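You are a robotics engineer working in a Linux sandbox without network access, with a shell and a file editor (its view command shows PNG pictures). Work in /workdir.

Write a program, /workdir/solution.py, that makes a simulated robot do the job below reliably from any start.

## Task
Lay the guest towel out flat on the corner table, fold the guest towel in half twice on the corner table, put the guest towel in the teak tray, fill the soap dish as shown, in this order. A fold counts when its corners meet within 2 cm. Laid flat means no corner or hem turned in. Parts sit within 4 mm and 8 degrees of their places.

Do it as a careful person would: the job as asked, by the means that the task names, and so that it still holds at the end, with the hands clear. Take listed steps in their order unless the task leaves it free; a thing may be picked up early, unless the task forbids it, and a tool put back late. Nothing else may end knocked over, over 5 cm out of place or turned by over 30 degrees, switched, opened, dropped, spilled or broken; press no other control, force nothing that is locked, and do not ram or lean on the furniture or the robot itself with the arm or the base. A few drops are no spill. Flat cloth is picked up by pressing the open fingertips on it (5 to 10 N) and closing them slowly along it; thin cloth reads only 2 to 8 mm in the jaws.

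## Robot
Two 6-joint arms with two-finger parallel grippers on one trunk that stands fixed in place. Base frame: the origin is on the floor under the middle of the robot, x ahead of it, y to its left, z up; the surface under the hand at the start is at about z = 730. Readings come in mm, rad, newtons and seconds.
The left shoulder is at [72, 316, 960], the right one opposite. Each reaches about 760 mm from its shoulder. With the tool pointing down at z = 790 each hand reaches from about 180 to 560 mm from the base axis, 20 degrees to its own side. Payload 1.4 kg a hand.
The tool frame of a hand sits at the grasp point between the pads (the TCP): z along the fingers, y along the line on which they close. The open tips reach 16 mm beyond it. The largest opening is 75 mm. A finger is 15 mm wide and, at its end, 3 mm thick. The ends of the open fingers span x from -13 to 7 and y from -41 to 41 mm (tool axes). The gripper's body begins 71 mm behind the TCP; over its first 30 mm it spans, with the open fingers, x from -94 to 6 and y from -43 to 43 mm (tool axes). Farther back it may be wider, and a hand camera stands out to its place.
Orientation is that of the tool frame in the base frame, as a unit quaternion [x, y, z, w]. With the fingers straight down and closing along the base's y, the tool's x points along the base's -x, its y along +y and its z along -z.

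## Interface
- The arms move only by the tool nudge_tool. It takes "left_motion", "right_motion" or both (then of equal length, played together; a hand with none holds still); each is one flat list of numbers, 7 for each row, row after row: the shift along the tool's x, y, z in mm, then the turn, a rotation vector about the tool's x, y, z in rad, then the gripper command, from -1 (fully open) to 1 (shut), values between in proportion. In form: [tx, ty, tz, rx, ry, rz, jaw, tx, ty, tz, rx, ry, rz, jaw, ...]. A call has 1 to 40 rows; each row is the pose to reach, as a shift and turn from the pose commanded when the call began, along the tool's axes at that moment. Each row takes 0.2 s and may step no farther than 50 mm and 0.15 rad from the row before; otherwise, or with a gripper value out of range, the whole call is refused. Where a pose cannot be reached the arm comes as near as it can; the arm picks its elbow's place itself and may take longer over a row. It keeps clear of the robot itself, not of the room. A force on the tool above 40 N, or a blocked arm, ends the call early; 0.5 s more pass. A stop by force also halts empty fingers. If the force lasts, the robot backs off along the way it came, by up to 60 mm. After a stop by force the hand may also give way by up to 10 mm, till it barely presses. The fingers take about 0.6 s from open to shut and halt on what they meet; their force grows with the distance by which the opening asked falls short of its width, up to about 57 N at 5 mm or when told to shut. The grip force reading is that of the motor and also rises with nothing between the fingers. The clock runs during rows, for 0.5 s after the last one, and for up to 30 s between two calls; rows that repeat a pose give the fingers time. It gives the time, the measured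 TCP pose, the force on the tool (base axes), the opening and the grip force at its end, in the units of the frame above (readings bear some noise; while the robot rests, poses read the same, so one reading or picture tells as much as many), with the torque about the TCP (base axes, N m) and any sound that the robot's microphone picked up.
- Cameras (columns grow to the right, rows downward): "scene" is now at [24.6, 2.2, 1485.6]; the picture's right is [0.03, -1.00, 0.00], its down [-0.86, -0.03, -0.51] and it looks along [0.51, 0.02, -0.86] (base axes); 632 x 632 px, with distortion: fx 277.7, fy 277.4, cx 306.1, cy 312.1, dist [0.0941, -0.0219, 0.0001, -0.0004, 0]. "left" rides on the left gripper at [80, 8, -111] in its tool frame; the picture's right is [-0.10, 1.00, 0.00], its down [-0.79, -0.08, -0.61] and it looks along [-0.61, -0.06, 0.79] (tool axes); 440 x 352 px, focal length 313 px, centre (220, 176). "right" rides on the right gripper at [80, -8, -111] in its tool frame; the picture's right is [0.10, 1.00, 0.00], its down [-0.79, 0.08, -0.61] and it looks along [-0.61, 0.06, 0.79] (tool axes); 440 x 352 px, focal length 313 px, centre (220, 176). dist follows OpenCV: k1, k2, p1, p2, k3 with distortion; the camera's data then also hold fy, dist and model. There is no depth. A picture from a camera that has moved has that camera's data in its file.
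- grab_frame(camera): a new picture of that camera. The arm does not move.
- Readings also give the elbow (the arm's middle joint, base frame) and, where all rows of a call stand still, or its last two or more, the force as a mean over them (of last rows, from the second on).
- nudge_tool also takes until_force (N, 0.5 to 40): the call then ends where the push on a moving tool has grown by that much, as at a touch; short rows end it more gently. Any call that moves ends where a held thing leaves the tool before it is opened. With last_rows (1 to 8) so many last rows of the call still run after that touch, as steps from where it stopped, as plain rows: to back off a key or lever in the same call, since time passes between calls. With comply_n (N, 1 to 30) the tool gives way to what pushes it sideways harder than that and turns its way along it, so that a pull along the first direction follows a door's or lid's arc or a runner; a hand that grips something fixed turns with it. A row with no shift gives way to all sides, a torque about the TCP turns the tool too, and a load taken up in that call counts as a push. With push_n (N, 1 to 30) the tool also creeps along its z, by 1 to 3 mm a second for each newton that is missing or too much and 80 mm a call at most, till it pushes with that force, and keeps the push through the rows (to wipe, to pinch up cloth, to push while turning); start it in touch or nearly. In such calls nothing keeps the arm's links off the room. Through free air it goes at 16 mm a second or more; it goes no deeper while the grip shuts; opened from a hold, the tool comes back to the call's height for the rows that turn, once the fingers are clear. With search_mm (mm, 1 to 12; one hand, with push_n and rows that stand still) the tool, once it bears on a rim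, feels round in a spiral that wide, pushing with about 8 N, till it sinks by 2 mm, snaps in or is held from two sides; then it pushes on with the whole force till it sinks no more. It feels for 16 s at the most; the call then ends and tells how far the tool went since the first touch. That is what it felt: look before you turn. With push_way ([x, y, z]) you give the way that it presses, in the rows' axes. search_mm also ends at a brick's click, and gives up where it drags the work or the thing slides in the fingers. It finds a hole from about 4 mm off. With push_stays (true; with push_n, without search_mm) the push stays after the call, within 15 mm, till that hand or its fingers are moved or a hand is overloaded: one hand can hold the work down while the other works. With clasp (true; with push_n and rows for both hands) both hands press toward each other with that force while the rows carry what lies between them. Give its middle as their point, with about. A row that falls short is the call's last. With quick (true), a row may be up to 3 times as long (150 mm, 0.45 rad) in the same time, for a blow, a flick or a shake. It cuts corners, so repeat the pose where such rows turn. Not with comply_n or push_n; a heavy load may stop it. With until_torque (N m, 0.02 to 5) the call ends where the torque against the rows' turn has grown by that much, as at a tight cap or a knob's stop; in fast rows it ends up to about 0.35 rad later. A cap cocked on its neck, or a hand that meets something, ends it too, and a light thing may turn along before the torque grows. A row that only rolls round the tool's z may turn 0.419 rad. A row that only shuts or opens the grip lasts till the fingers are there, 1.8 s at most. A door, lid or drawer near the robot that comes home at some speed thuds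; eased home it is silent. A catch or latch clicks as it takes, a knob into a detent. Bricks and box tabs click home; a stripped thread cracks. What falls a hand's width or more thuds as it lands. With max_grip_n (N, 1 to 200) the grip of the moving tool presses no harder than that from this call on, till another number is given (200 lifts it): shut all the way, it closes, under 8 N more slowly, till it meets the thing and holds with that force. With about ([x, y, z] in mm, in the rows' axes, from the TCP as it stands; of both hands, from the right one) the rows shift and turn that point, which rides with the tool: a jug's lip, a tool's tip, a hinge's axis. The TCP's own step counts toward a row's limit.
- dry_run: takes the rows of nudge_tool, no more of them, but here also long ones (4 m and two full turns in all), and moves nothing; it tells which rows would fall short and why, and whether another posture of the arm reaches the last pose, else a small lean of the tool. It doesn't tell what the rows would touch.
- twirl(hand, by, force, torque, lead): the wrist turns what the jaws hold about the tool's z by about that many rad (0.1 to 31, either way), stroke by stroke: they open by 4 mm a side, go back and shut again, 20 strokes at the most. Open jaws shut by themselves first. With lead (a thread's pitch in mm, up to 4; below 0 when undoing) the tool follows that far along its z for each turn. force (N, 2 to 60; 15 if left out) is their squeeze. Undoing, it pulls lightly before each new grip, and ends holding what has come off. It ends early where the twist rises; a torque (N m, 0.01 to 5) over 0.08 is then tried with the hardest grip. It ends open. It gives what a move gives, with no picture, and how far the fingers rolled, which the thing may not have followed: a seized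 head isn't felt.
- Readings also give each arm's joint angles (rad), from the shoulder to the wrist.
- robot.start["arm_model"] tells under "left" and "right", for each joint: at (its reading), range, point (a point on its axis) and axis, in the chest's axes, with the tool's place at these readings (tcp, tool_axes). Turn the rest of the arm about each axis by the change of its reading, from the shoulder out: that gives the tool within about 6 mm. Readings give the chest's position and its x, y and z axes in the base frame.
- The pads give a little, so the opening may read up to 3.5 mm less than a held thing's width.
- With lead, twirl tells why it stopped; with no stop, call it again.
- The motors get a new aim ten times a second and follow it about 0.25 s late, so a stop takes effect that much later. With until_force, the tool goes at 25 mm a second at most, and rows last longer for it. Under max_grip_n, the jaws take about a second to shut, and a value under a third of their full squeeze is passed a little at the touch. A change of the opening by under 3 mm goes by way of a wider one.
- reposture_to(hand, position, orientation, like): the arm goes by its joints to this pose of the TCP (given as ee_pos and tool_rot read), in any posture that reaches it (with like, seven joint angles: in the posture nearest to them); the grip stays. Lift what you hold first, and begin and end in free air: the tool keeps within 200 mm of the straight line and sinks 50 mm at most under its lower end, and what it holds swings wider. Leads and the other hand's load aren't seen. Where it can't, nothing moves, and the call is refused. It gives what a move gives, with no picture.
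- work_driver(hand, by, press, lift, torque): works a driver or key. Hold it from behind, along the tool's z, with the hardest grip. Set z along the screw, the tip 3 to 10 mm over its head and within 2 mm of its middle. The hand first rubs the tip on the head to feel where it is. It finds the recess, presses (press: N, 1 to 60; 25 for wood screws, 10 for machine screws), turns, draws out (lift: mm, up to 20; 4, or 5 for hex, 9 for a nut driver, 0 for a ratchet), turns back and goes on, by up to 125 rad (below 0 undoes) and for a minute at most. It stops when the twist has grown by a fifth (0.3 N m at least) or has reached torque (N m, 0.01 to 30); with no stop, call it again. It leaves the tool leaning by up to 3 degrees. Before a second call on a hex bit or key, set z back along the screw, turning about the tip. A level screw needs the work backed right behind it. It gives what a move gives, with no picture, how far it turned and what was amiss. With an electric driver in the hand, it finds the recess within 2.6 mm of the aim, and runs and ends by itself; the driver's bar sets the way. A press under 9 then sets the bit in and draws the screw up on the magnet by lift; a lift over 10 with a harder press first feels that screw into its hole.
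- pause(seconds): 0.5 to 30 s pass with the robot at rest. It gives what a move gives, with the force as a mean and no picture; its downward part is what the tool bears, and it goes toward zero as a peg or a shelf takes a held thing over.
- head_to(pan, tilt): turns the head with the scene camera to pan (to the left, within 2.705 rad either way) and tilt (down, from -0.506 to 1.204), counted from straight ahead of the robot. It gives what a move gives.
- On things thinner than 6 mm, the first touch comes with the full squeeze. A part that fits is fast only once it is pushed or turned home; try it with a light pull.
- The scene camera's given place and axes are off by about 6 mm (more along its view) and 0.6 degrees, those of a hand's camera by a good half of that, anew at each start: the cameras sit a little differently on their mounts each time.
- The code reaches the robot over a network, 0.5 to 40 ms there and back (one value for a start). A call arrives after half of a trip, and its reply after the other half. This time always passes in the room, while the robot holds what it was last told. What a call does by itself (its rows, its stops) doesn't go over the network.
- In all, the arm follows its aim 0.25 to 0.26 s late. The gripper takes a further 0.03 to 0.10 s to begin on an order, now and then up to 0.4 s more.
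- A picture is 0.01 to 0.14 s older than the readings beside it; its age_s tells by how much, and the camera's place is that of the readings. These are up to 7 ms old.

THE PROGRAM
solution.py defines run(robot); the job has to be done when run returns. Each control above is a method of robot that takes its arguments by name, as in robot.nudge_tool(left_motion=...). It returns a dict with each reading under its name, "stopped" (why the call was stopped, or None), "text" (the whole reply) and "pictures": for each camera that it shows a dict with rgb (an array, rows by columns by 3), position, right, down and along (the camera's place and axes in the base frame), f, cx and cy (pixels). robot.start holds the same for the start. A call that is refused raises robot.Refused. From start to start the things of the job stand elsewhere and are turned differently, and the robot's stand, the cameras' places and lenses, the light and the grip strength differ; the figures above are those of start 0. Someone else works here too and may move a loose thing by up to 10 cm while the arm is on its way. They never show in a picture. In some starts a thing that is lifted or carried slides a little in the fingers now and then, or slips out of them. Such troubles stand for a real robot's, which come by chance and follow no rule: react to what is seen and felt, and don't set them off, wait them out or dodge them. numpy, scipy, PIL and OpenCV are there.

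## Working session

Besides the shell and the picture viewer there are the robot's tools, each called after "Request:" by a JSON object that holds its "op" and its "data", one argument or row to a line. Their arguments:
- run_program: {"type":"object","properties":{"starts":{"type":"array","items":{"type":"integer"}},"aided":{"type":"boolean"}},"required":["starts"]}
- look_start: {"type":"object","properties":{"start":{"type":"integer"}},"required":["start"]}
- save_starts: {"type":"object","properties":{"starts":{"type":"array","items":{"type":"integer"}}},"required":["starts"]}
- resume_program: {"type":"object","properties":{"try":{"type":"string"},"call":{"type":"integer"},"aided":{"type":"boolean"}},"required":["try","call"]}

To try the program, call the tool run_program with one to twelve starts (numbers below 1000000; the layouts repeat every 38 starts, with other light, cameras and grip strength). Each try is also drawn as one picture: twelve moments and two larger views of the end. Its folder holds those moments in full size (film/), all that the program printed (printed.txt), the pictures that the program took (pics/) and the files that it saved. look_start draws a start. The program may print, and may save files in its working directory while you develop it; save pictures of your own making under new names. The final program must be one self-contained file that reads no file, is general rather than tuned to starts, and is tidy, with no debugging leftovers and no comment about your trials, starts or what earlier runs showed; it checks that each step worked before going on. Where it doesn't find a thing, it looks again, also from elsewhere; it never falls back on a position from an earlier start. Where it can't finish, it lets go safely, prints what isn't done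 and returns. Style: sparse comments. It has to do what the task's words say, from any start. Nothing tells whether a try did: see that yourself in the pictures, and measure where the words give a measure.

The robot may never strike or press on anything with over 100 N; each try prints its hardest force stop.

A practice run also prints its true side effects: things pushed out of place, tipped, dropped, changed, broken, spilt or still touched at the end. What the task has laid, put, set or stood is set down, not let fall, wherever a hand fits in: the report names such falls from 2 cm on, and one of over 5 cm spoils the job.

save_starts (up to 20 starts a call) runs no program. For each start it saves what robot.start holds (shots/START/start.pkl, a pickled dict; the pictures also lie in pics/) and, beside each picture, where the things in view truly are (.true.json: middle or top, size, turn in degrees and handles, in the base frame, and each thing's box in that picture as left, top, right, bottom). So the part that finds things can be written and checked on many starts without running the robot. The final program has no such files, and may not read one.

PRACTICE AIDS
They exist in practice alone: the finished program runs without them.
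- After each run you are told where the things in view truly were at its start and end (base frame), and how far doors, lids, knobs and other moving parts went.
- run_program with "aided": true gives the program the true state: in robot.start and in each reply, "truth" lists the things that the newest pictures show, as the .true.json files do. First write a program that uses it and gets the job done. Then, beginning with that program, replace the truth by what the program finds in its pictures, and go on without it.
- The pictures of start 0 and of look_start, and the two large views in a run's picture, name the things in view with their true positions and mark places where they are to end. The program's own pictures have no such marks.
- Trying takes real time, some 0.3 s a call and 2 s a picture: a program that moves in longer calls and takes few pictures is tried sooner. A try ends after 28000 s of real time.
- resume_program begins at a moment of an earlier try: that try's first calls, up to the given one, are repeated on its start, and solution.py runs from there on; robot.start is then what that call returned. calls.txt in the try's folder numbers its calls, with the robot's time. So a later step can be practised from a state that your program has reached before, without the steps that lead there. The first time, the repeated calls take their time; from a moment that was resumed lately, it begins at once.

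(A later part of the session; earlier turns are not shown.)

```bash
cd /workdir; cat src/a_geom.py src/b_vision.py
```

```text
"""Lays out a guest towel, folds it twice, puts it in the tray and fills the soap dish.

Lengths are in mm, angles in rad. A pose is (x, y, z, heading, lean_x, lean_y): the hand
camera looks along the heading, and the lean is the way the fingers point off the vertical.
"""
import re

import cv2
import numpy as np
from scipy import ndimage
from scipy.optimize import least_squares
from scipy.spatial.transform import Rotation

TABLE_Z = 730.0
TABLE_SIZE = (590.0, 1130.0)
TOWEL_LENGTH, TOWEL_WIDTH = 500.0, 300.0
SIZES = {"tray": (320.0, 220.0, 28.0), "dish": (107.0, 67.0, 17.0), "lid": (107.0, 67.0, 29.0),
         "drainer": (96.0, 56.0, 22.0), "bar": (68.0, 40.0, 21.0)}
COLOURS = {"tray": "wood", "dish": "blue", "lid": "blue", "drainer": "wood", "bar": "pink"}
KNOB_HEIGHT = 45.0
CARD_WIDTH, CARD_HEIGHT, CARD_SLOPE = 420.0, 265.0, 0.362

SIDES = ("left", "right")
BASES = {"left": np.array([60.0, 300.0]), "right": np.array([60.0, -300.0])}
PLATE_FRONT, PLATE_SIDE, PLATE_Z = 168.0, 440.0, 866.0
TIP = 16.0
OPEN, SHUT = 75.0, 0.0
UP = np.array([0.0, 0.0, 1.0])
DOWN = np.diag([-1.0, 1.0, -1.0])


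class Trouble(Exception):
    """A step did not work out."""


# ---------------------------------------------------------------- geometry

def norm(v):
    return np.linalg.norm(v, axis=-1)


def unit(v):
    return v / np.maximum(norm(v), 1e-9)[..., None]


def way(angle):
    return np.stack([np.cos(angle), np.sin(angle)], -1)


def angle_of(v):
    return np.arctan2(v[..., 1], v[..., 0])


def across(v):
    return np.stack([-v[..., 1], v[..., 0]], -1)


def wrap(angle, period=2 * np.pi):
    return (angle + period / 2) % period - period / 2


def at_height(xy, z):
    xy = np.asarray(xy, float)
    return np.concatenate([xy, np.broadcast_to(z, xy.shape[:-1])[..., None]], -1)


def rot(vector):
    return Rotation.from_rotvec(vector).as_matrix()


def rot_z(angle):
    return rot(np.multiply.outer(angle, UP))


def rot_vector(matrix):
    return Rotation.from_matrix(matrix).as_rotvec()


def product(*axes):
    return np.stack(np.meshgrid(*axes, indexing="ij"), -1).reshape(-1, len(axes))


def climb(score, start, steps, halvings=3):
    """Maximises score by moving one coordinate at a time."""
    best, top = np.array(start, float), score(np.array(start, float))
    for scale in 0.5 ** np.arange(halvings + 1):
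        for _ in range(12):
            trials = best + scale * np.vstack([np.diag(steps), -np.diag(steps)])
            values = [score(trial) for trial in trials]
            if max(values) <= top:
                break
            best, top = trials[np.argmax(values)], max(values)
    return best, top


class Rect:
    """A rectangle on the table; size[0] runs along yaw."""

    def __init__(self, centre, yaw, size):
        self.centre, self.yaw = np.array(centre[:2], float), float(yaw)
        self.size = np.array(size[:2], float)
        self.axes = np.array([way(self.yaw), across(way(self.yaw))])

    def world(self, local):
        return self.centre + np.asarray(local, float) @ self.axes

    def local(self, xy):
        return (np.asarray(xy, float) - self.centre) @ self.axes.T

    def corners(self):
        return self.world(np.array([[1, 1], [1, -1], [-1, -1], [-1, 1]]) * self.size / 2)

    def outline(self, count=8):
        corners = self.corners()
        return np.linspace(corners, np.roll(corners, -1, 0), count, endpoint=False, axis=1).reshape(-1, 2)

    def moved(self, ahead, aside=0):
        return Rect(self.world((ahead, aside)), self.yaw, self.size)

    def grown(self, margin):
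        return Rect(self.centre, self.yaw, self.size + 2 * np.asarray(margin))

    def distance(self, xy):
        return box_distance(self.local(xy), self.size / 2)

    def gap(self, other):
        return min(self.distance(other.outline()).min(), other.distance(self.outline()).min())


def box_distance(local, half):
    excess = np.abs(local) - half
    return norm(np.maximum(excess, 0)) + np.minimum(excess.max(-1), 0)


class Grid:
    """Cells over a Rect: columns along its first axis, rows along its second."""

    def __init__(self, rect, step):
        self.rect, self.step = rect, step
        columns, rows = (rect.size / step).astype(int)
        self.shape = rows, columns
        self.points = self.xy(np.dstack(np.meshgrid(np.arange(columns), np.arange(rows))))

    def xy(self, cells):
        return self.rect.world(np.asarray(cells) * self.step - self.rect.size / 2)

    def cells(self, xy):
        return (self.rect.local(xy) + self.rect.size / 2) / self.step

    def peak(self, image):
        _, value, _, cell = cv2.minMaxLoc(image)
        return value, self.xy(cell)


# ---------------------------------------------------------------- pictures

def sample(image, uv):
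    """Interpolates the image at pixel places; zero outside it."""
    flat = np.asarray(uv, np.float32).reshape(-1, 2)
    count = len(flat)
    flat = np.pad(flat, ((0, -count % 512), (0, 0))).reshape(-1, 512, 2)
    values = cv2.remap(image, np.clip(flat, -9, 9999), None, cv2.INTER_LINEAR)
    return values.reshape((-1,) + image.shape[2:])[:count].reshape(np.shape(uv)[:-1] + image.shape[2:])


def ramp(values, zero, one):
    return np.clip((values - zero) / (one - zero), 0, 1).astype(np.float32)


def disc(radius):
    return cv2.getStructuringElement(cv2.MORPH_ELLIPSE, (2 * int(round(radius)) + 1,) * 2)


class View:
    """A picture with its camera, and for each colour how surely a pixel has it."""

    def __init__(self, picture):
        self.rgb = cv2.GaussianBlur(np.asarray(picture["rgb"], np.float32), (0, 0), 0.6)
        self.eye = np.array(picture["position"], float)
        self.axes = np.array([picture["right"], picture["down"], picture["along"]], float).T
        self.focal = np.array([picture["f"], picture.get("fy", picture["f"])], float)
        self.centre = np.array([picture["cx"], picture["cy"]], float)
        self.lens = np.array(picture.get("dist", np.zeros(5)), float)
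        self.colours = self._classify()
        self.clear = np.ones(self.rgb.shape[:2], np.float32)

    def _classify(self):
        red, green, blue = np.moveaxis(np.log(self.rgb + 4), -1, 0)
        warm, cool = red - green, blue - green
        ahead = at_height(product(np.arange(220, 660, 5), np.arange(-500, 600, 5)), TABLE_Z)
        tints = self.read(np.dstack([warm, cool, green]), ahead)
        table = np.array([0.09, -0.39, 5.1])
        tints = tints[(np.abs(tints - table) < [0.14, 0.2, 0.9]).all(1)]
        if len(tints) > 30:
            table = np.median(tints[tints[:, 2] >= np.median(tints[:, 2])], 0)
        warm, cool, light = warm - table[0], cool - table[1], green - table[2]
        lit = ramp(light, -2.7, -2.3)
        self.light = light
        self.tints = {
            "blue": 0.6 * ramp(cool - warm, 0.05, 0.35) + 0.4 * ramp(cool - warm, 0.35, 1.0),
            "wood": ramp(warm, 0.05, 0.4),
            "pink": ramp(warm + cool, 0.03, 0.25) * ramp(warm, -0.04, 0.02),
        }
        return {
            "teal": ramp(warm, -0.2, -0.42) * ramp(cool + warm, 0.1, -0.1) * lit,
            "blue": ramp(cool + warm, 0.0, 0.15) * ramp(cool - warm, 0.45, 0.62) * lit,
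            "wood": ramp(warm, 0.12, 0.26) * ramp(cool, -0.08, -0.22),
            "brass": ramp(warm - cool, -0.1, 0.4),
            "pink": ramp(warm + cool, 0.1, 0.22) * ramp(warm, 0.04, 0.1) * ramp(light, -1.1, -0.8),
            "beige": ramp(np.abs(warm), 0.16, 0.08) * ramp(np.abs(warm + cool), 0.22, 0.1) * ramp(light, -0.8, -0.3),
        }

    def pixels(self, points):
        seen = (np.asarray(points, float) - self.eye) @ self.axes
        x, y = np.moveaxis(seen[..., :2] / np.maximum(seen[..., 2:], 1), -1, 0)
        k1, k2, p1, p2, k3 = self.lens
        r2 = np.minimum(x * x + y * y, 3.5)
        gain = 1 + r2 * (k1 + r2 * (k2 + r2 * k3))
        bent = [x * gain + 2 * p1 * x * y + p2 * (r2 + 2 * x * x), y * gain + p1 * (r2 + 2 * y * y) + 2 * p2 * x * y]
        return np.stack(bent, -1) * self.focal + self.centre

    def read(self, image, points):
        return sample(image, self.pixels(points))

    def chart(self, image, grid, z):
        """The image as seen from straight above, true to scale at height z."""
        return self.read(image, at_height(grid.points, z))

    def cover(self, points):
        """Marks the pixels that the hull of these points covers."""
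        seen = (points - self.eye) @ self.axes
        flat = np.float32(seen[:, :2] / np.maximum(seen[:, 2:], 1))
        hull = points[cv2.convexHull(flat, returnPoints=False)[:, 0]]
        border = self.pixels(np.linspace(hull, np.roll(hull, -1, 0), 12, axis=1).reshape(-1, 3))
        mask = np.zeros(self.rgb.shape[:2], np.float32)
        return cv2.fillPoly(mask, [np.round(16 * np.clip(border, -2000, 2000)).astype(np.int32)], 1, shift=4)


def box_points(rect, height):
    return np.vstack([at_height(rect.corners(), TABLE_Z), at_height(rect.corners(), TABLE_Z + height)])


def plate_cover(view):
    plate = product([-60, PLATE_FRONT + 10], [-PLATE_SIDE - 10, PLATE_SIDE + 10])
    return view.cover(at_height(plate, PLATE_Z))


def find_table(view):
    """The table top, by the drop in brightness across its four edges."""
    shown = 1 - plate_cover(view)
    layers = np.dstack([view.light, view.colours["beige"], shown])

    def drop(inner, outer):
        fall = np.clip(inner[..., 0] - outer[..., 0], -0.1, 0.4)
        return fall * (0.3 + inner[..., 1]) * (inner[..., 2] * outer[..., 2] > 0.99)

    step, found = 6.0, []
    depth, length = (np.array(TABLE_SIZE) / step).astype(int)
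    for yaw in np.radians(np.arange(-60, 61, 1.5)):
        grid = Grid(Rect(500 * way(yaw), yaw, (1200, 2400)), step)
        chart, total = view.chart(layers, grid, TABLE_Z), 0
        for axis, half, extent in ((1, depth // 2, (1, length)), (0, length // 2, (depth, 1))):
            for sign in (1, -1):
                edge = drop(np.roll(chart, 2 * sign, axis), np.roll(chart, -sign, axis))
                total = total + np.roll(cv2.blur(edge, extent), -sign * half, axis)
        total += 0.5 * cv2.blur(chart[..., 1], (depth, length))
        fits = grid.rect.grown(-np.array(TABLE_SIZE) / 2).distance(grid.points) < -20
        found.append(grid.peak(total * fits) + (yaw,))
    _, centre, yaw = max(found, key=lambda item: item[0])

    def score(guess):
        rect = Rect(guess, guess[2], TABLE_SIZE)
        rings = [[rect.grown(sign * margin).outline(60) for margin in (4, 8, 14)] for sign in (-1, 1)]
        return drop(*view.read(layers, at_height(rings, TABLE_Z))).mean()

    best, value = climb(score, [*centre, yaw], [8, 8, 0.02])
    return Rect(best, best[2], TABLE_SIZE) if value > 0.05 else None


def card_points(foot, yaw, spots):
    """Places on the leaflet's face, given as (to the left, up) from the middle of its foot."""
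    left, up = np.moveaxis(np.asarray(spots, float), -1, 0)
    xy = np.multiply.outer(left, across(way(yaw))) + np.multiply.outer(up * CARD_SLOPE, way(yaw))
    return at_height(np.asarray(foot)[..., None, :2] + xy, TABLE_Z + up)


def find_card(view, table):
    """The leaflet's foot line, by the pattern of its pictures."""
    patch = product([-24, 0, 24], [-14, 0, 14])
    blue = np.vstack([patch + spot for spot in ((115, 195), (125, 82), (-5, 75), (-165, 72), (-110, 72))])
    wood = patch * 0.6 + (-22, 208)
    blank = np.vstack([product([58, -66, -205], [50, 75, 100]), product(np.linspace(-190, 190, 12), [12, 135])])
    inks = cv2.GaussianBlur(np.dstack([view.colours["blue"], view.colours["wood"]]), (0, 0), 1.5)

    def score(foot, yaw):
        ink = [view.read(inks, card_points(foot, yaw, spots)) for spots in (blue, wood, blank)]
        return ink[0][..., 0].mean(-1) + 0.3 * ink[1][..., 1].mean(-1) - ink[2].sum(-1).mean(-1)

    feet = table.world(product(np.arange(-20, 220, 8), np.arange(-360, 480, 8)))
    trials = [(score(feet, yaw), yaw) for yaw in table.yaw + np.arange(-0.3, 0.31, 0.1)]
    values, yaw = max(trials, key=lambda trial: trial[0].max())
    best, value = climb(lambda guess: score(guess, guess[2]), [*feet[values.argmax()], yaw], [4, 4, 0.04])
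    return Rect(best, best[2], (0, CARD_WIDTH)) if value > 0.25 else None


def find_box(view, evidence, table, name):
    """Where the thing's outline in the picture holds the most evidence."""
    size, grid = SIZES[name], Grid(table.grown(30), 5.0)
    chart, found, knob = view.chart(evidence, grid, TABLE_Z + size[2] / 2), [], 0
    if name == "lid":
        brass = view.chart(view.colours["brass"], grid, TABLE_Z + KNOB_HEIGHT)
        blue = view.chart(np.maximum(evidence, 0), grid, TABLE_Z + size[2])
        knob = cv2.blur(brass, (3, 3)) * ramp(cv2.blur(blue, (11, 11)), 0.4, 0.65)
    stamp = Grid(Rect((0, 0), table.yaw, [10 * np.ceil(norm(size[:2]) / 10)] * 2), grid.step)
    for yaw in np.radians(np.arange(0, 180, 10)):
        kernel = ramp(Rect((0, 0), yaw, size).distance(stamp.points), 5, 0)
        found.append(grid.peak(cv2.filter2D(chart, -1, kernel / kernel.sum()) + knob) + (yaw,))
    share, centre, yaw = max(found, key=lambda item: item[0])

    grid = Grid(Rect(centre, 0, [1.8 * size[0]] * 2), size[0] / 130)
    chart = view.chart(evidence, grid, TABLE_Z)

    def score(guess):
        rays = box_points(Rect(guess, guess[2], size), size[2]) - view.eye
        shadow = (view.eye + rays * (TABLE_Z - view.eye[2]) / rays[:, 2:])[:, :2]
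        hull = cv2.convexHull(np.round(16 * grid.cells(shadow)).astype(np.int32))
        return (cv2.fillConvexPoly(np.zeros_like(chart), hull, 1, shift=4) * chart).sum()

    best, _ = climb(score, [*centre, yaw], [4, 4, 0.08])
    return Rect(best, best[2], size), share


def find_things(view, table, card, stacked=()):
    """The tray and the soap set; the parts named in stacked lie in the dish already."""
    face = product([-CARD_WIDTH / 2, CARD_WIDTH / 2], [25, CARD_HEIGHT])
    free = view.cover(box_points(table, 30)) * (1 - view.cover(card_points(card.centre, card.yaw, face)))
    free *= 1 - plate_cover(view)
    things = {}
    for name in ("tray", "lid", "dish", "drainer", "bar"):
        if name not in stacked:
            parts = (name, *stacked) if name == "dish" else (name,)
            shade = np.max([view.colours[COLOURS[part]] for part in parts], 0)
            rect, share = find_box(view, shade * free - view.colours["beige"], table, name)
            if share > 0.2:
                things[name] = rect
                free *= 1 - view.cover(box_points(rect.grown(3), SIZES[name][2]))
    return things
```

```bash
cd /workdir; cat src/c_motion.py
```

```text
# ---------------------------------------------------------------- arms

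# Balls round an arm, as (link, x, y, z, radius); the links are hand, wrist and forearm.
FINGER_BALLS = [(0, -3, y, 0, 14) for y in (-28, 28)] + [(0, -12, y, -45, 25) for y in (-42, 42)]
LOOSE_BALLS = np.array(FINGER_BALLS + [
    (0, -15, -42, -88, 28), (0, -15, 42, -88, 28), (0, -72, -18, -90, 28), (0, -72, 18, -90, 28), (0, -44, 0, -125, 32),
    (0, -44, 0, -166, 34), (0, 82, 0, -113, 22), (1, 66, 0, -8, 42), (1, 0, 0, -74, 52), (2, 0, 0, -84, 42)])
TIGHT_BALLS = np.array([
    (0, 95, 0, -128, 8), (0, 80, 0, -110, 18), (0, 14, 50, -68, 8), (0, 14, -50, -68, 8), (0, -65, -31, -135, 8), (0, -66, 32, -124, 5),
    (0, -107, 35, -81, 5), (0, -100, -35, -87, 3), (0, -5, -22, 0, 20), (0, -5, 22, 0, 20), (1, 54, 0, 0, 29),
    (1, 0, 0, 4, 31), (1, 85, -16, 17, 10), (1, 66, 0, -26, 31), (1, 81, 15, 6, 17), (1, 84, -21, -5, 11),
    (1, 3, 0, -63, 48), (2, 11, 0, -61, 35), (2, 0, 0, -100, 42), *[(2, 0, 0, z, 48) for z in (-135, -170, -205, -240)]])
UPPER_ARM, FOREARM, WRIST = 264.0, 252.24, 74.0
LEANS = np.array(sorted(product(*[np.arange(-1.2, 1.21, 0.05)] * 2), key=norm))


def frame(pose):
    pose = np.asarray(pose, float)
    return rot(at_height(-across(pose[..., 4:6]), 0.0)) @ rot_z(pose[..., 3]) @ DOWN


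def bearing(side, point):
    return angle_of(np.asarray(point, float)[..., :2] - BASES[side])


def make_pose(xy, z, heading, lean=(0, 0)):
    return np.array([xy[0], xy[1], z, heading, lean[0], lean[1]], float)


def shifted(pose, xy=(0, 0), z=0):
    return pose[:6] + make_pose(xy, z, 0)


def pose_of(side, position, axes):
    lean = unit(axes[:2, 2]) * np.arccos(np.clip(-axes[2, 2], -1, 1))
    level = frame(make_pose((0, 0), 0, 0, lean)).T @ axes
    out = bearing(side, position)
    return make_pose(position, position[2], out + wrap(-angle_of(level[:, 0]) - out), lean)


def arm_chain(side, poses, balls):
    """For each pose the slack to the joint limits (in about mm), and the centres of the balls."""
    axes = frame(poses)
    fingers = axes[:, :, 2]
    palm = poses[:, :3] - 166.3 * fingers - 44 * axes[:, :, 0]
    out = at_height(way(bearing(side, palm)), 0.0)
    aside = np.cross(UP, out)
    swing = np.arcsin(np.clip((fingers * aside).sum(1), -1, 1))[:, None]
    pitch = np.arctan2(-fingers[:, 2], (fingers * out).sum(1))[:, None]
    link = np.cos(pitch) * out - np.sin(pitch) * UP
    level = np.cos(swing) * aside - np.sin(swing) * link
    roll = np.arccos(np.clip((axes[:, :, 1] * level).sum(1), -1, 1))
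    shoulder, wrist = at_height(BASES[side], 960.0) + 20 * out, palm - WRIST * link
    span = norm(wrist - shoulder)
    bend = np.arccos(np.clip((span ** 2 - UPPER_ARM ** 2 - FOREARM ** 2) / (2 * UPPER_ARM * FOREARM), -1, 1))
    tip = np.arctan2(((wrist - shoulder) * out).sum(1), (wrist - shoulder)[:, 2])
    tip -= np.arctan2(FOREARM * np.sin(bend), UPPER_ARM + FOREARM * np.cos(bend))
    flex = pitch[:, 0] - tip - bend + 1.3306
    joints = np.min([2.74 - bend, 1.49 - np.abs(flex), 1.3 - np.abs(swing[:, 0]), 2.01 - roll, tip + 1.0], 0)
    elbow = shoulder + UPPER_ARM * (np.sin(tip)[:, None] * out + np.cos(tip)[:, None] * UP)
    links = [axes] + [np.stack([np.cross(along, aside), aside, along], 2) for along in (link, unit(wrist - elbow))]
    origins, links = np.stack([poses[:, :3], palm, wrist], 1)[:, balls[:, 0]], np.stack(links, 1)[:, balls[:, 0]]
    return np.minimum(509 - span, 100 * joints), origins + (links * balls[:, None, 1:4]).sum(-1)


def arm_gaps(left, right):
    """The gaps between the arms, given by the centres of their balls."""
    radii = np.float32(TIGHT_BALLS[:, 4])
    squares = sum((left[..., :, None, axis] - right[..., None, :, axis]) ** 2 for axis in range(3))
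    return (np.sqrt(squares) - (radii[:, None] + radii)).min((-1, -2))


class Arms:
    """Moves the hands through poses in the base frame, clear of the known obstacles."""

    def __init__(self, robot):
        self.robot, self.reading = robot, robot.start
        self.obstacles = [(Rect((PLATE_FRONT - 130, 0), 0, (260, 2 * PLATE_SIDE)), 0, PLATE_Z)]
        self.swing = {"left": 0.6, "right": 0.0}
        self.tilt = {side: np.zeros(2) for side in SIDES}
        self.aim = {side: np.append(self.pose(side), OPEN) for side in SIDES}
        self.adrift = set(SIDES)

    def pose(self, side):
        axes = Rotation.from_quat(self.reading[side + "_tool_rot"]).as_matrix()
        pose = pose_of(side, self.reading[side + "_ee_pos"], axes)
        return 2 * pose - self.as_read(side, pose)

    def as_read(self, side, poses):
        """The poses less the tilt (outward, sideways) that the hand has beyond its readings."""
        poses = np.array(poses, float)
        out = way(bearing(side, poses))
        poses[..., 4:6] -= out * self.tilt[side][0] + across(out) * self.tilt[side][1]
        return poses

    def add_tilt(self, side, tilt):
        told = self.as_read(side, self.aim[side])
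        self.tilt[side] += tilt
        self.aim[side] += told - self.as_read(side, self.aim[side])

    def gap(self, side):
        return self.reading[side + "_finger_gap"]

    def give(self, side):
        """How far the hand yields upward for each newton."""
        return (norm(self.aim[side][:2] - BASES[side]) / 350) ** 2

    def deeper(self, side, depth):
        """The aim, shifted so that the yielding arm presses straight down."""
        return shifted(self.aim[side], -0.45 * depth * way(bearing(side, self.aim[side])), -depth)

    def slack(self, side, poses):
        """How far each pose stays from joint limits and obstacles; negative if it will not do."""
        slack, centres = arm_chain(side, np.atleast_2d(self.as_read(side, poses)), LOOSE_BALLS)
        radii = LOOSE_BALLS[:, 4]
        above = (centres[..., 2] - radii)[:, len(FINGER_BALLS):].min(1) - TABLE_Z
        slack = np.minimum(slack, above - 12)
        for rect, low, high in self.obstacles:
            local = at_height(rect.local(centres[..., :2]), centres[..., 2] - (low + high) / 2)
            gaps = box_distance(local, np.append(rect.size, high - low) / 2) - radii
            slack = np.minimum(slack, gaps.min(1) - 8)
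        return slack

    def balls(self, side, poses):
        return np.float32(arm_chain(side, np.atleast_2d(self.as_read(side, poses)), TIGHT_BALLS)[1])

    def eased(self, side, pose):
        """The pose with as little extra lean as makes it possible."""
        for leans in (LEANS[:1], LEANS[:150], LEANS):
            trials = np.tile(pose, (len(leans), 1))
            trials[:, 4:6] += leans
            slack = np.minimum(self.slack(side, trials), 0)
            if slack.max() == 0:
                break
        return trials[slack.argmax()]

    def stance(self, side, point, headings, costs=0, cant=0.1):
        """The best pose at a point for one of the headings, with the fingertips nearly level, and its cost."""
        headings = np.atleast_1d(headings)
        out = bearing(side, point)
        index, ahead, aside = product(range(len(headings)), np.arange(-0.6, 0.66, 0.04), np.linspace(-cant, cant, 9)).T
        index = index.astype(int)
        heading = out + wrap(headings[index] - out)
        lean = way(heading) * ahead[:, None] + across(way(heading)) * aside[:, None]
        poses = np.column_stack([np.tile(point, (len(index), 1)), heading, lean])
        cost = np.broadcast_to(costs, headings.shape)[index] + np.abs(ahead) + 0.4 * np.abs(aside) / max(cant, 0.1)
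        cost += 0.03 * np.abs(heading - out) + np.where(self.slack(side, poses) < 3, np.inf, 0)
        return poses[cost.argmin()], cost.min()

    def move(self, ways, speed=40, rest=0, **options):
        """Takes each hand through its poses, in step; a seventh number in a pose is the jaws' opening."""
        paths = {side: [self.aim[side]] for side in ways}
        for goals in zip(*[np.atleast_2d(poses) if isinstance(poses, np.ndarray) else poses for poses in ways.values()]):
            legs = [(paths[side][-1], self.eased(side, np.append(goal, paths[side][-1][6])[:7]))
                    for side, goal in zip(ways, goals)]
            count = max(self._rows_for(start, end, speed) for start, end in legs)
            for side, (start, end) in zip(ways, legs):
                paths[side] += [self.eased(side, pose) for pose in np.linspace(start, end, count + 1)[1:]]
        gaps = arm_gaps(*[self.balls(side, paths.get(side, self.aim[side])) for side in SIDES])
        if gaps.min() < 30: note('gap', gaps.min())  #D
        paths = np.stack([paths[side] for side in ways], 1)
        rows = []
        for start, end, gap in zip(paths, paths[1:], np.minimum(gaps[:-1], gaps[1:])):
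            # Each arm lags its aim, so hands that are close together have to go slowly.
            stride = np.clip(0.4 * (gap - 8), 4, 49)
            count = max(self._rows_for(*leg, stride, 0.148) for leg in zip(start, end))
            rows += list(np.linspace(start, end, count + 1)[1:])
        rows += rows[-1:] * rest
        return all(self._send(list(ways), np.array(rows[k:k + 40]), options) for k in range(0, len(rows), 40))

    @staticmethod
    def _rows_for(start, end, speed, turn=0.12):
        step = end - start
        return int(np.ceil(max(norm(step[:3]) / speed, abs(step[6]) / speed, 1,
                               8 * norm(rot_vector(frame(start + step / 8) @ frame(start).T)) / turn,
                               8 * norm(rot_vector(frame(end - step / 8) @ frame(end).T)) / turn)))

    def _send(self, sides, rows, options):
        motions = {}
        for side, path in zip(sides, rows.transpose(1, 0, 2)):
            axes, path = frame(self.as_read(side, self.aim[side])), self.as_read(side, path)
            steps = [(path[:, :3] - self.aim[side][:3]) @ axes, rot_vector(axes.T @ frame(path)),
                     np.clip(1 - 2 * path[:, 6:] / OPEN, -1, 1)]
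            motions[side + "_motion"] = np.hstack(steps).ravel().tolist()
        self.reading = self.robot.nudge_tool(**motions, **options)
        done = not self.reading["stopped"] and "short" not in self.reading["text"]
        for side, goal in zip(sides, rows[-1]):
            self.aim[side] = goal if done else np.append(self.pose(side), goal[6])
        if not done:
            self.adrift.update(sides)
        # Cloth that settles in the jaws ends a call just as a lost thing does.
        slip = re.search(r"row (\d+).*left the tool", self.reading["stopped"] or "")
        if slip:
            return self.move(dict(zip(sides, rows[int(slip[1]) - 1:].transpose(1, 0, 2))), 45, **options)
        return done

    def grip(self, sides, opening, speed=25, **options):
        return self.move({side: np.append(self.aim[side][:6], opening) for side in sides}, speed, **options)

    def travel(self, goals, speed=45, safe=TABLE_Z + 100):
        """Lifts the hands, swings them round their bases and lowers them to their goals."""
        ways = {}
        for side, goal in goals.items():
            ends = np.array([self.aim[side], np.append(goal, self.aim[side][6])[:7]])
            ends[:, 2] = np.maximum(ends[:, 2], safe)
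            poses = np.linspace(*ends, 4)
            radii, angles = np.linspace(*norm(ends[:, :2] - BASES[side]), 4), np.linspace(*bearing(side, ends), 4)
            poses[:, :2] = BASES[side] + radii[:, None] * way(angles)
            ways[side] = list(poses) + [goal]
        return self.move(ways, speed)

    def settle(self, goals, tolerance=1.0, rounds=3):
        """Corrects the aim until the hands are read at their goals."""
        for _ in range(rounds):
            misses = {side: goal[:6] - self.pose(side) for side, goal in goals.items()}
            if max(max(norm(miss[:3]), 60 * norm(miss[3:])) for miss in misses.values()) < tolerance:
                break
            limit = np.repeat([15, 0.08], 3)
            self.move({side: self.aim[side][:6] + np.clip(miss, -limit, limit) for side, miss in misses.items()})

    def park(self, sides=SIDES):
        """Takes the hands out of the scene camera's view of the table."""
        goals = {}
        for side in sides:
            out = self.swing[side]
            goal = make_pose(BASES[side] + 330 * way(out), 1210, out, 1.5 * way(out))
            if norm(goal - self.aim[side][:6]) > 1:
                goals[side] = goal
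        if goals:
            self.travel(goals)
        for side in self.adrift & set(goals):
            turn = Rotation.from_matrix(frame(self.as_read(side, goals[side]))).as_quat()
            self.reading = self.robot.reposture_to(hand=side, position=goals[side][:3].tolist(), orientation=turn.tolist())
            self.aim[side] = np.append(goals[side], self.aim[side][6])
            self.adrift.remove(side)
```

```bash
cd /workdir; cat src/d_clothvision.py src/d_partvision.py src/e_bench.py src/f_parts.py
```

```text
# ---------------------------------------------------------------- seeing the towel

CLOTH_Z = TABLE_Z + 3
LAYER = 5.0


class Corner:
    """A tip of the towel's outline; out is the heading in which it points."""

    def __init__(self, tip, out, spread=np.pi / 2, fit=0.0):
        self.tip, self.out, self.spread, self.fit = np.array(tip[:2], float), out, spread, fit

    @property
    def quality(self):
        """Near one for a true corner that lies flat."""
        return self.fit - 0.5 * abs(self.spread - np.pi / 2)


def stack_z(layers):
    return CLOTH_Z + (layers - 1) * LAYER / 2


def cloth_evidence(view):
    other = np.max([view.colours[name] for name in ("beige", "wood", "pink", "blue")], 0)
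    return view.colours["teal"] - other


def fit_corner(view, guess, search=0, z=CLOTH_Z, length=70):
    """Fits a wedge to the cloth's border near a guessed corner."""
    evidence = cloth_evidence(view)

    def score(wedges, depths=(-4, -1.5, 1.5, 4)):
        wedges = np.asarray(wedges)[..., None, :]
        edge, along, depth = product([-1, 1], np.linspace(5, length, 14), depths).T
        heading = way(wedges[..., 2] + np.pi + edge * wedges[..., 3] / 2)
        points = wedges[..., :2] + heading * along[:, None] - across(heading) * (edge * depth)[:, None]
        return (view.read(evidence, at_height(points, z)) * np.sign(depth)).mean(-1)

    offsets = np.arange(-search, search + 1, 3.0)
    trials = product(offsets, offsets, np.arange(-2, 3) * 0.1, [0]) + [*guess.tip, guess.out, guess.spread]
    best, fit = climb(score, trials[score(trials, (-7, -3, 3, 7)).argmax()], [2, 2, 0.05, 0.08])
    return Corner(best, best[2], best[3], fit)


def sure_corner(view, guess, search=33, z=CLOTH_Z, length=70):
    corner = fit_corner(view, guess, search, z, length)
    if corner.fit < 0.15:
        raise Trouble("the towel's corner is not where it was")
    return corner


def towel_outline(view, table):
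    """Evenly spaced points round the towel, anticlockwise, with its white stripe filled in."""
    grid = Grid(table.grown(60), 2.0)
    teal = np.uint8(view.chart(view.colours["teal"], grid, CLOTH_Z) > 0.5)
    mask = cv2.morphologyEx(cv2.morphologyEx(teal, cv2.MORPH_OPEN, disc(1)), cv2.MORPH_CLOSE, disc(8))
    contours = cv2.findContours(mask, cv2.RETR_EXTERNAL, cv2.CHAIN_APPROX_NONE)[0]
    contour = max(contours, key=cv2.contourArea, default=None)
    if contour is None or cv2.contourArea(contour) < 500:
        raise Trouble("the towel is not in sight")
    points = ndimage.gaussian_filter1d(grid.xy(contour[::-1, 0]), 1, axis=0, mode="wrap")
    run = np.cumsum(norm(points - np.roll(points, 1, 0)))
    marks = np.arange(0, run[-1], 2.0)
    return np.column_stack([np.interp(marks, run, axis, period=run[-1]) for axis in points.T])


def find_corners(view, outline):
    """The tips of an outline, the most corner-like first."""
    before, after = unit(np.roll(outline, 20, 0) - outline), unit(np.roll(outline, -20, 0) - outline)
    spread = (angle_of(before) - angle_of(after)) % (2 * np.pi)
    tips = np.flatnonzero((spread == ndimage.minimum_filter1d(spread, 31, mode="wrap")) & (spread < 2.3))
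    guesses = [Corner(outline[k], angle_of(-before[k] - after[k]), spread[k]) for k in tips]
    return sorted((fit_corner(view, guess, 3, length=48) for guess in guesses), key=lambda corner: -corner.quality)


def bounding_rect(outline, yaw):
    """The smallest Rect round an outline, turned as nearly as possible to that yaw."""
    centre, _, degrees = cv2.minAreaRect(np.float32(outline))
    rect = Rect(centre, yaw + wrap(np.radians(degrees) - yaw, np.pi / 2), (0, 0))
    return Rect(centre, rect.yaw, np.ptp(rect.local(outline), axis=0))


def edge_of(rect, end=1):
    """One end of a Rect, as a Rect of no depth whose first axis points outward."""
    return Rect(rect.world((end * rect.size[0] / 2, 0)), angle_of(end * rect.axes[0]), (0, rect.size[1]))


def corner_at(edge, flank):
    return Corner(edge.world((0, flank * edge.size[1] / 2)), edge.yaw + flank * np.pi / 4)


def fit_hem(view, guess, z):
    """Where the cloth ends, near a guessed edge."""
    evidence, half = cloth_evidence(view), guess.size[1] / 2
    share, depth = product(np.linspace(0.05, 1, 12), [-7, -3, 3, 7]).T
    spots = np.vstack([np.column_stack(spot) * [1, flank] for flank in (1, -1)
                       for spot in ((-depth, share * (half - 8)), (-8 - 60 * share, half - depth))])

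    def score(places):
        places = np.asarray(places)[..., None, :]
        out = way(guess.yaw + places[..., 2])
        points = guess.world(places[..., :2]) + out * spots[:, :1] + across(out) * spots[:, 1:]
        return (view.read(evidence, at_height(points, z)) * np.tile(np.sign(depth), 4)).mean(-1)

    trials = product(np.arange(-90, 51, 5), np.arange(-45, 46, 5), np.arange(-4, 5) * 0.05)
    best, _ = climb(score, trials[score(trials).argmax()], [2, 2, 0.02])
    return Rect(guess.world(best[:2]), guess.yaw + best[2], guess.size)


# ---------------------------------------------------------------- seeing with the hand cameras

FINGER_OUTLINE = np.array([(-25, 0.7, -25), (-5.5, 0.7, 16), (5.2, 0.7, 16), (5.2, 3.2, 16), (3.7, 8, -12), (3.5, 21, -40)])
ROUNDING = {"bar": 5.0}
MATTNESS = {"blue": 0.2, "wood": 0.5, "pink": 1.0}


def on_fingers(points, hand, gap):
    """Places in the room of points given on one finger, for both fingers."""
    return hand[:3] + (np.add(points, [0, gap / 2, 0]) * [[[1, 1, 1]], [[1, -1, 1]]]) @ frame(hand).T


class HandView(View):
    """A hand camera's picture, put right by what is known of the hand's tilt and the camera's mount."""

    def __init__(self, picture, hand, as_read, gap, mount):
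        turn = frame(hand) @ frame(as_read).T
        axes = {key: turn @ picture[key] for key in ("right", "down", "along")}
        eye = hand[:3] + turn @ (picture["position"] - hand[:3]) + mount @ list(axes.values())
        super().__init__({**picture, **axes, "position": eye})
        self.hand, self.gap = hand, gap
        tip, root = FINGER_OUTLINE[:5], [*FINGER_OUTLINE[[0, 4]], (4, 33, -62), (-70, 0, -62), (4, 0, -75)]
        palm = on_fingers(product([-94, 6], [-90, 90], [-68, -90]), hand, 0)[0]
        for hull in (*on_fingers(tip, hand, gap), *on_fingers(root, hand, gap), palm):
            self.hide(hull)

    def hide(self, hull):
        self.clear *= 1 - cv2.dilate(self.cover(hull), disc(4))


def find_mount(views):
    """The shift of a hand camera, along its own axes, that puts the fingers where it sees them."""
    outline = np.linspace(FINGER_OUTLINE[:-1], FINGER_OUTLINE[1:], 9, axis=1)[:, 1:-1].reshape(-1, 3)
    inward = np.repeat([(0, 1, 0), (0, 1, 0), (-0.8, 0, -0.6), (0, -1, 0), (0, -1, 0)], 7, 0)

    def score(shifts, depth):
        total = 0
        for view in views:
            shift = (np.asarray(shifts) @ view.axes.T)[..., None, None, :]
            inner, outer = (view.read(view.rgb, on_fingers(outline + sign * depth * inward, view.hand, view.gap) - shift)
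                            for sign in (1, -1))
            total = total + np.tanh((outer.max(-1) - inner.max(-1)) / 150).mean((-1, -2))
        return total

    trials = product(*[np.arange(-8, 9, 1.0)] * 2, np.arange(-12, 13, 4.0))
    return climb(lambda shift: score(shift, 0.5), trials[score(trials, 1.2).argmax()], [0.5, 0.5, 2])[0]


def edge_points(name, places, eye, count):
    """Points along a part's edges, their inward ways and their weights; a place is the pose of its foot."""
    places, radius = np.asarray(places), ROUNDING.get(name, 0.0)
    half = np.array(SIZES[name]) / 2 - radius
    face, level, along = product(range(4), [1, -1], np.linspace(-0.9, 0.9, count)).T
    outward, axes = way(face * np.pi / 2), np.swapaxes(frame(places) @ DOWN, -1, -2)
    local = at_height((outward + across(outward) * along[:, None]) * half[:2], radius + half[2] * (1 + level))
    points = places[..., None, :3] + local @ axes
    facing = ramp(((eye - points) * (at_height(outward, 0.0) @ axes)).sum(-1), 0, 4)
    normal = unit(np.cross(at_height(across(outward), 0.0) @ axes, eye - points))
    weights = np.where(level > 0, 1 - facing * MATTNESS[COLOURS[name]], facing * MATTNESS[COLOURS[name]])
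    return points + normal * radius, -normal, weights


def step_across(view, image, points, inward):
    """The change of an image across edge points, and whether those are in clear sight."""
    clear = view.read(view.clear, points + inward) * view.read(view.clear, points - inward) > 0.99
    return view.read(image, points + inward) - view.read(image, points - inward), clear


def edge_score(view, name, places, depth, count):
    points, inward, weights = edge_points(name, places, view.eye, count)
    inward *= depth * max(SIZES[name][0] / 150, 1)
    tint, clear = step_across(view, view.tints[COLOURS[name]], points, inward)
    contrast = ramp(norm(step_across(view, view.rgb, points, inward)[0]), 5, 45)
    return ((tint + contrast * ramp(tint, 0, 0.1)) * weights * clear).sum(-1) / (2 * (weights * clear).sum(-1) + 0.6 * count)


def snap_to_edges(view, name, place, guess, doubt):
    pixel = norm(place[:3] - view.eye) / view.focal[0]
    tint, plain = view.tints[COLOURS[name]], view.rgb / 255
    for image, reach in ((tint, 7), (tint, 4), (plain, 2), (plain, 2)):
        points, inward, weights = edge_points(name, place, view.eye, 20)
        depths = pixel * np.linspace(-reach, reach, 41)[:, None]
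        step, clear = step_across(view, image, points + depths[..., None] * inward, pixel * inward)
        step = ndimage.gaussian_filter1d(step if image is tint else norm(step), 10 / reach, axis=0, mode="nearest")
        best = step.argmax(0)
        weights = weights * clear.all(0) * (best % 40 > 0) * ramp(step.max(0), 0.03, 0.15)
        edges = points + depths[best] * inward

        def misses(trial):
            moved, normal, _ = edge_points(name, trial, view.eye, 20)
            miss = ((moved - edges) * normal).sum(1) / (0.2 * reach * pixel)
            return np.append(weights * np.sign(miss) * np.sqrt(np.log1p(miss ** 2)), (trial - guess) / doubt)

        place = least_squares(misses, place, x_scale=[1, 1, 1, 0.02, 0.02, 0.02], ftol=1e-4).x
    return place


def fit_part(view, name, guess, doubt):
    """The place where the part's edges show best, and how well (up to one); doubt is in (xy, z, yaw, lean)."""
    def span(limit, step):
        return np.arange(-(limit // step), limit // step + 1) * step

    def best_near(place, offsets, turns, depth):
        trials = place + product(offsets, offsets, [0], turns, [0], [0])
        return trials[edge_score(view, name, trials, depth, 5).argmax()]

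    rough = best_near(guess, span(doubt[0], 3), span(doubt[2], 0.06), 4)
    sight = view.eye - rough[:3] - UP * SIZES[name][2]
    found = []
    for rise in span(doubt[1], 10):
        place = shifted(rough, rise * sight[:2] / sight[2], rise)
        place = best_near(place, span(min(doubt[0], 12), 1.5), span(min(doubt[2], 0.065), 0.03), 2)
        place = snap_to_edges(view, name, place, guess, np.repeat(doubt, [2, 1, 1, 2]))
        found.append((place, edge_score(view, name, place, 1.0, 12)))
    return max(found, key=lambda item: item[1])


# ---------------------------------------------------------------- the workplace

CLEARANCE = 32.0


class Bench:
    """The robot together with what it has seen of the table."""

    def __init__(self, robot):
        self.robot, self.arms = robot, Arms(robot)
        self.table = self.card = None
        self.things, self.stacked = {}, []
        self.mounts = {side: np.zeros(3) for side in SIDES}

    def shoot(self, side):
        hand = self.arms.pose(side)
        return self.robot.grab_frame(camera=side)["pictures"][side], hand, self.arms.as_read(side, hand), self.arms.gap(side)

    def look(self, camera="scene"):
        if camera in SIDES:
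            return HandView(*self.shoot(camera), self.mounts[camera])
        return View(self.robot.grab_frame(camera=camera)["pictures"][camera])

    def calibrate(self, side, name):
        """Learns the camera's mount from the fingers, and the hand's tilt from a thing that stands level."""
        arms, size = self.arms, SIZES[name]
        for _ in range(3):
            rect, shots = self.things[name], []
            for turn in (-0.7, 0, 0.7):
                heading = bearing(side, rect.centre) + turn
                pose = make_pose(rect.centre - 0.38 * size[0] * way(heading), TABLE_Z + 45 + 0.5 * size[0], heading)
                arms.travel({side: np.append(pose, OPEN)})
                shots.append(self.shoot(side))
            self.mounts[side] = find_mount([HandView(*shot, np.zeros(3)) for shot in shots])
            tilts = []
            for shot in shots:
                view = HandView(*shot, self.mounts[side])
                place, fit = fit_part(view, name, make_pose(rect.centre, TABLE_Z, rect.yaw), (42, 20, 0.18, 0.08))
                note('calib', side, self.mounts[side], fit, place[:3] - [*rect.centre, TABLE_Z], np.degrees(Rect((0, 0), bearing(side, view.hand), (0, 0)).local(-place[4:])))  #D
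                if fit > 0.35:
                    tilts.append(Rect((0, 0), bearing(side, view.hand), (0, 0)).local(-place[4:]))
            if len(tilts) > 1:
                return arms.add_tilt(side, np.median(tilts, 0))
            self.refresh()
        raise Trouble(f"the {name} is not in sight")

    def survey(self):
        self.arms.park()
        view = self.look()
        self.table = find_table(view)
        self.card = self.table and find_card(view, self.table)
        if not self.card:
            raise Trouble("the table is not in sight")
        table, card, (depth, length) = self.table, self.card, TABLE_SIZE
        walls = [Rect(table.world((depth / 2 + 200, 0)), table.yaw, (400, 3000)),
                 Rect(table.world((0, -length / 2 - 200)), table.yaw, (3000, 400))]
        self.arms.obstacles += [(wall, 0, 2500) for wall in walls] + [(walls[1].grown(200), 1380, 2500)]
        for up in np.linspace(0, CARD_HEIGHT, 5, endpoint=False):
            slab = Rect(card.world((up * CARD_SLOPE + 60, 0)), card.yaw, (120, CARD_WIDTH + 20))
            self.arms.obstacles.append((slab, TABLE_Z, TABLE_Z + up + CARD_HEIGHT / 5))
        self.arms.swing["right"] = np.clip((table.corners()[:, 1].min() + 560) / 350, -1.1, 0)
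        self.refresh()

    def refresh(self, sides=SIDES):
        self.arms.park(sides)
        view = self.look()
        self.things = find_things(view, self.table, self.card, self.stacked)
        return view


def choose_site(bench):
    """The patch of table for the flat towel that is easiest to reach and to clear."""
    table, things = bench.table, bench.things

    def cost(site):
        corners = site.corners()
        behind_plate = np.maximum(corners[:, 0] - PLATE_FRONT - 55, np.abs(corners[:, 1]) - PLATE_SIDE - 130)
        margins = [-table.distance(corners).max() - 22, behind_plate.min(), site.gap(bench.card) - 25,
                   site.gap(things["dish"]) - CLEARANCE]
        reaches = np.array([norm(corners[0] - BASES["left"]), norm(corners[1] - BASES["right"])])
        gaps = np.array([site.gap(rect) for rect in things.values()])
        return (-0.5 * np.minimum(margins, 0).sum() + (np.maximum(reaches - 500, 0) ** 2).sum() / 8000
                + (gaps < CLEARANCE).sum() + ramp(gaps, 80, CLEARANCE).sum() + reaches.sum() / 1000)

    spots = table.world(product(np.arange(-125, -50, 5), np.arange(-40, 101, 5)))
    return min((Rect(spot, table.yaw, (TOWEL_WIDTH, TOWEL_LENGTH)) for spot in spots), key=cost)


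def tray_berth(bench, site):
    """The place nearest to the tray's own that leaves the site free."""
    table, tray = bench.table, bench.things["tray"]
    skew = wrap(table.yaw - tray.yaw, np.pi)
    for share in (0, 0.5, 1):
        for shift in np.arange(0, 400, 5):
            berth = Rect(tray.centre - shift * table.axes[1], tray.yaw + share * skew, tray.size)
            if table.local(berth.corners())[:, 1].min() < 25 - TABLE_SIZE[1] / 2:
                break
            if site.gap(berth) > CLEARANCE + 45:
                return berth
    return berth


def slide_tray(bench, goal):
    """Slides the tray by its left rim."""
    arms = bench.arms
    for _ in range(4):
        tray = bench.things["tray"]
        yaw, turn = bench.table.yaw + wrap(tray.yaw - bench.table.yaw, np.pi), wrap(goal.yaw - tray.yaw, np.pi)
        note('tray off', tray.centre - goal.centre, np.degrees(turn))  #D
        if norm(goal.centre - tray.centre) < 22 and abs(turn) < 0.17:
            return
        track = [Rect(place, place[2], tray.size) for place in np.linspace([*tray.centre, yaw], [*goal.centre, yaw + turn], 3)]
        rims = [rect.world((0, tray.size[1] / 2 - 3)) for rect in track]
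        grasp, cost = arms.stance("right", at_height(rims[0], TABLE_Z + SIZES["tray"][2]), yaw + np.array([0, np.pi]), cant=0.25)
        if np.isinf(cost):
            break
        arms.travel({"right": np.append(shifted(grasp, z=35), 55)})
        arms.move({"right": grasp}, speed=15, rest=1)
        arms.grip(["right"], SHUT, speed=14)
        if arms.gap("right") > 1:
            arms.move({"right": [make_pose(rim, grasp[2] + 2, grasp[3] + rect.yaw - yaw, grasp[4:])
                                 for rim, rect in zip(rims[1:], track[1:])]}, speed=12, rest=1)
        arms.grip(["right"], 40)
        bench.refresh()
    raise Trouble("the tray did not slide to its place")


# ---------------------------------------------------------------- the soap set

SEATS = {"drainer": 4.0, "bar": 19.0, "lid": 17.0}
GRIP_HEIGHTS = {"drainer": 11.0, "bar": 9.0, "lid": 36.0}
GRIP_WIDTHS = {"drainer": 56.0, "bar": 40.0, "lid": 20.0}
HOVER = 24.0


class Part:
    """One part of the soap set, moved by the left hand; a place is the pose of a thing's foot."""

    def __init__(self, bench, name):
        self.bench, self.arms, self.name = bench, bench.arms, name
        self.opening = min(GRIP_WIDTHS[name] + 22, OPEN)
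        self.offset, self.turn, self.lean = np.zeros(3), 0.0, 0.0

    def hand_at(self, place, above=0):
        heading = place[3] + self.turn
        pose = make_pose(place, place[2] + above, heading, self.lean * way(heading))
        pose[:3] += rot_z(heading) @ self.offset
        pose[3] = bearing("left", pose) + wrap(heading - bearing("left", pose))
        return pose

    def choose_grip(self, *places):
        """Finds a grip that suits all places; gives them, each turned the way round that it is to be met."""
        options = []
        for turn, lean in product(np.arange(8 if self.name == "lid" else 1) * np.pi / 8, np.arange(-0.3, 0.71, 0.05)):
            self.turn, self.lean = turn, lean
            self.offset = np.array([0, 0, GRIP_HEIGHTS[self.name] + 7]) - (TIP - 7) * np.array([np.sin(lean), 0, -np.cos(lean)])
            cost, chosen = abs(lean) + 0.1 * abs(turn - np.pi / 2), []
            for place in places:
                ways = [place, place + make_pose((0, 0), 0, np.pi)]
                slack = np.min([self.arms.slack("left", [self.hand_at(one, above) for one in ways]) for above in (-5, 45)], 0)
                cost += 0.1 * max(8 - slack.max(), 0)
                chosen.append(ways[slack.argmax()])
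            options.append((cost, turn, lean, self.offset, chosen))
        cost, self.turn, self.lean, self.offset, chosen = min(options, key=lambda option: option[0])
        note('grip', self.name, cost, np.degrees(self.turn), self.lean)  #D
        return chosen

    def locate(self, name, place):
        """Finds a thing in the hand's own reckoning, from the posture in which it is to be met."""
        pose = self.hand_at(place, 62 - GRIP_HEIGHTS[self.name])
        self.arms.travel({"left": np.append(shifted(pose, -25 * way(pose[3])), OPEN)})
        found, fit = fit_part(self.bench.look("left"), name, place, (42, 20, 0.25, 0.02))
        note('locate', name, found[:3] - place[:3], np.degrees(found[3:] - place[3:]), fit)  #D
        if fit < 0.3:
            raise Trouble(f"the {name} is not where it was")
        return found

    def held(self, view, doubt):
        """Where the part is in the fingers."""
        if abs(view.gap - GRIP_WIDTHS[self.name]) > 7:
            raise Trouble(f"the {self.name} is not in the fingers")
        hand = view.hand
        guess = np.append(hand[:3] - rot_z(hand[3]) @ self.offset, [hand[3] - self.turn, 0, 0])
        place, fit = fit_part(view, self.name, guess, doubt)
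        note('held', place[:3] - guess[:3], np.degrees(place[3:] - guess[3:]), fit)  #D
        self.offset, self.turn = rot_z(-hand[3]) @ (hand - place)[:3], hand[3] - place[3]
        return place

    def pick(self, place):
        arms = self.arms
        place = self.locate(self.name, place)
        arms.move({"left": self.hand_at(place, HOVER + 4)}, speed=20, rest=1)
        found, fit = fit_part(self.bench.look("left"), self.name, place, (9, 4, 0.07, 0.02))
        note('again', found[:3] - place[:3], fit)  #D
        if fit < 0.25:
            raise Trouble(f"the {self.name} is not where it was")
        arms.grip(["left"], self.opening)
        arms.settle({"left": self.hand_at(found, HOVER)}, 1.5, 2)
        arms.move({"left": shifted(arms.aim["left"], z=-HOVER)}, speed=10)
        arms.settle({"left": self.hand_at(found)}, 1.5, 1)
        arms.grip(["left"], SHUT, speed=OPEN, rest=3, max_grip_n=30)
        arms.move({"left": shifted(arms.aim["left"], z=45)}, speed=15, rest=1)
        self.held(self.bench.look("left"), (9, 3, 0.13, 0.05))

    def let_go(self):
        self.arms.grip(["left"], self.opening, speed=OPEN, rest=2, max_grip_n=200)
        peek('free', ['left'])  #D
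        self.arms.move({"left": shifted(self.arms.aim["left"], z=45)}, speed=15)

    def set_aside(self, spot):
        rect = self.bench.things[self.name]
        start, goal = self.choose_grip(*(make_pose(one.centre, TABLE_Z, one.yaw) for one in (rect, spot)))
        self.pick(start)
        self.arms.travel({"left": self.hand_at(goal, HOVER)}, speed=30)
        self.arms.move({"left": self.hand_at(goal, -10)}, speed=8, rest=1)
        self.let_go()

    def line_up(self, dish):
        """Brings the held part right over the dish; gives the hand's pose once it is seated."""
        arms = self.arms
        for _ in range(6):
            view = self.bench.look("left")
            place = self.held(view, (9, 1, 0.07, 0.05))
            view.hide(box_points(Rect(place, place[3], SIZES[self.name]), SIZES[self.name][2]) + UP * (place[2] - TABLE_Z))
            seen, fit = fit_part(view, "dish", dish, (9, 0.5, 0.03, 0.01))
            seat = self.hand_at(seen, SEATS[self.name])
            miss = shifted(seat, z=HOVER) - view.hand
            note('dish', seen[:3] - dish[:3], fit, 'miss', miss[:3], np.degrees(miss[3:]), 'true', rel(self.name))  #D
            if fit < 0.15:
                raise Trouble("the dish is not where it was")
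            if max(norm(miss[:2]), 45 * abs(miss[3])) < 1:
                break
            arms.settle({"left": shifted(seat, z=HOVER)}, 0.6, 3)
        return seat

    def stack(self):
        """Puts the part into or on to the dish."""
        arms, things = self.arms, self.bench.things
        start, dish = self.choose_grip(*(make_pose(things[name].centre, TABLE_Z, things[name].yaw) for name in (self.name, "dish")))
        dish = self.locate("dish", dish)
        self.pick(start)
        arms.travel({"left": self.hand_at(dish, SEATS[self.name] + HOVER + 6)}, speed=30, safe=TABLE_Z + 125)
        seat = self.line_up(dish)
        arms.move({"left": shifted(arms.aim["left"], z=seat[2] - arms.pose("left")[2] - 5)}, speed=5, rest=1)
        note('down', arms.pose('left')[:3] - seat[:3], 'true', rel(self.name))  #D
        if arms.pose("left")[2] - seat[2] > 4:
            arms.move({"left": arms.aim["left"]}, rest=2, push_n=6, search_mm=4)
            note('searched', arms.pose('left')[:3] - seat[:3], 'true', rel(self.name))  #D
        self.let_go()
```

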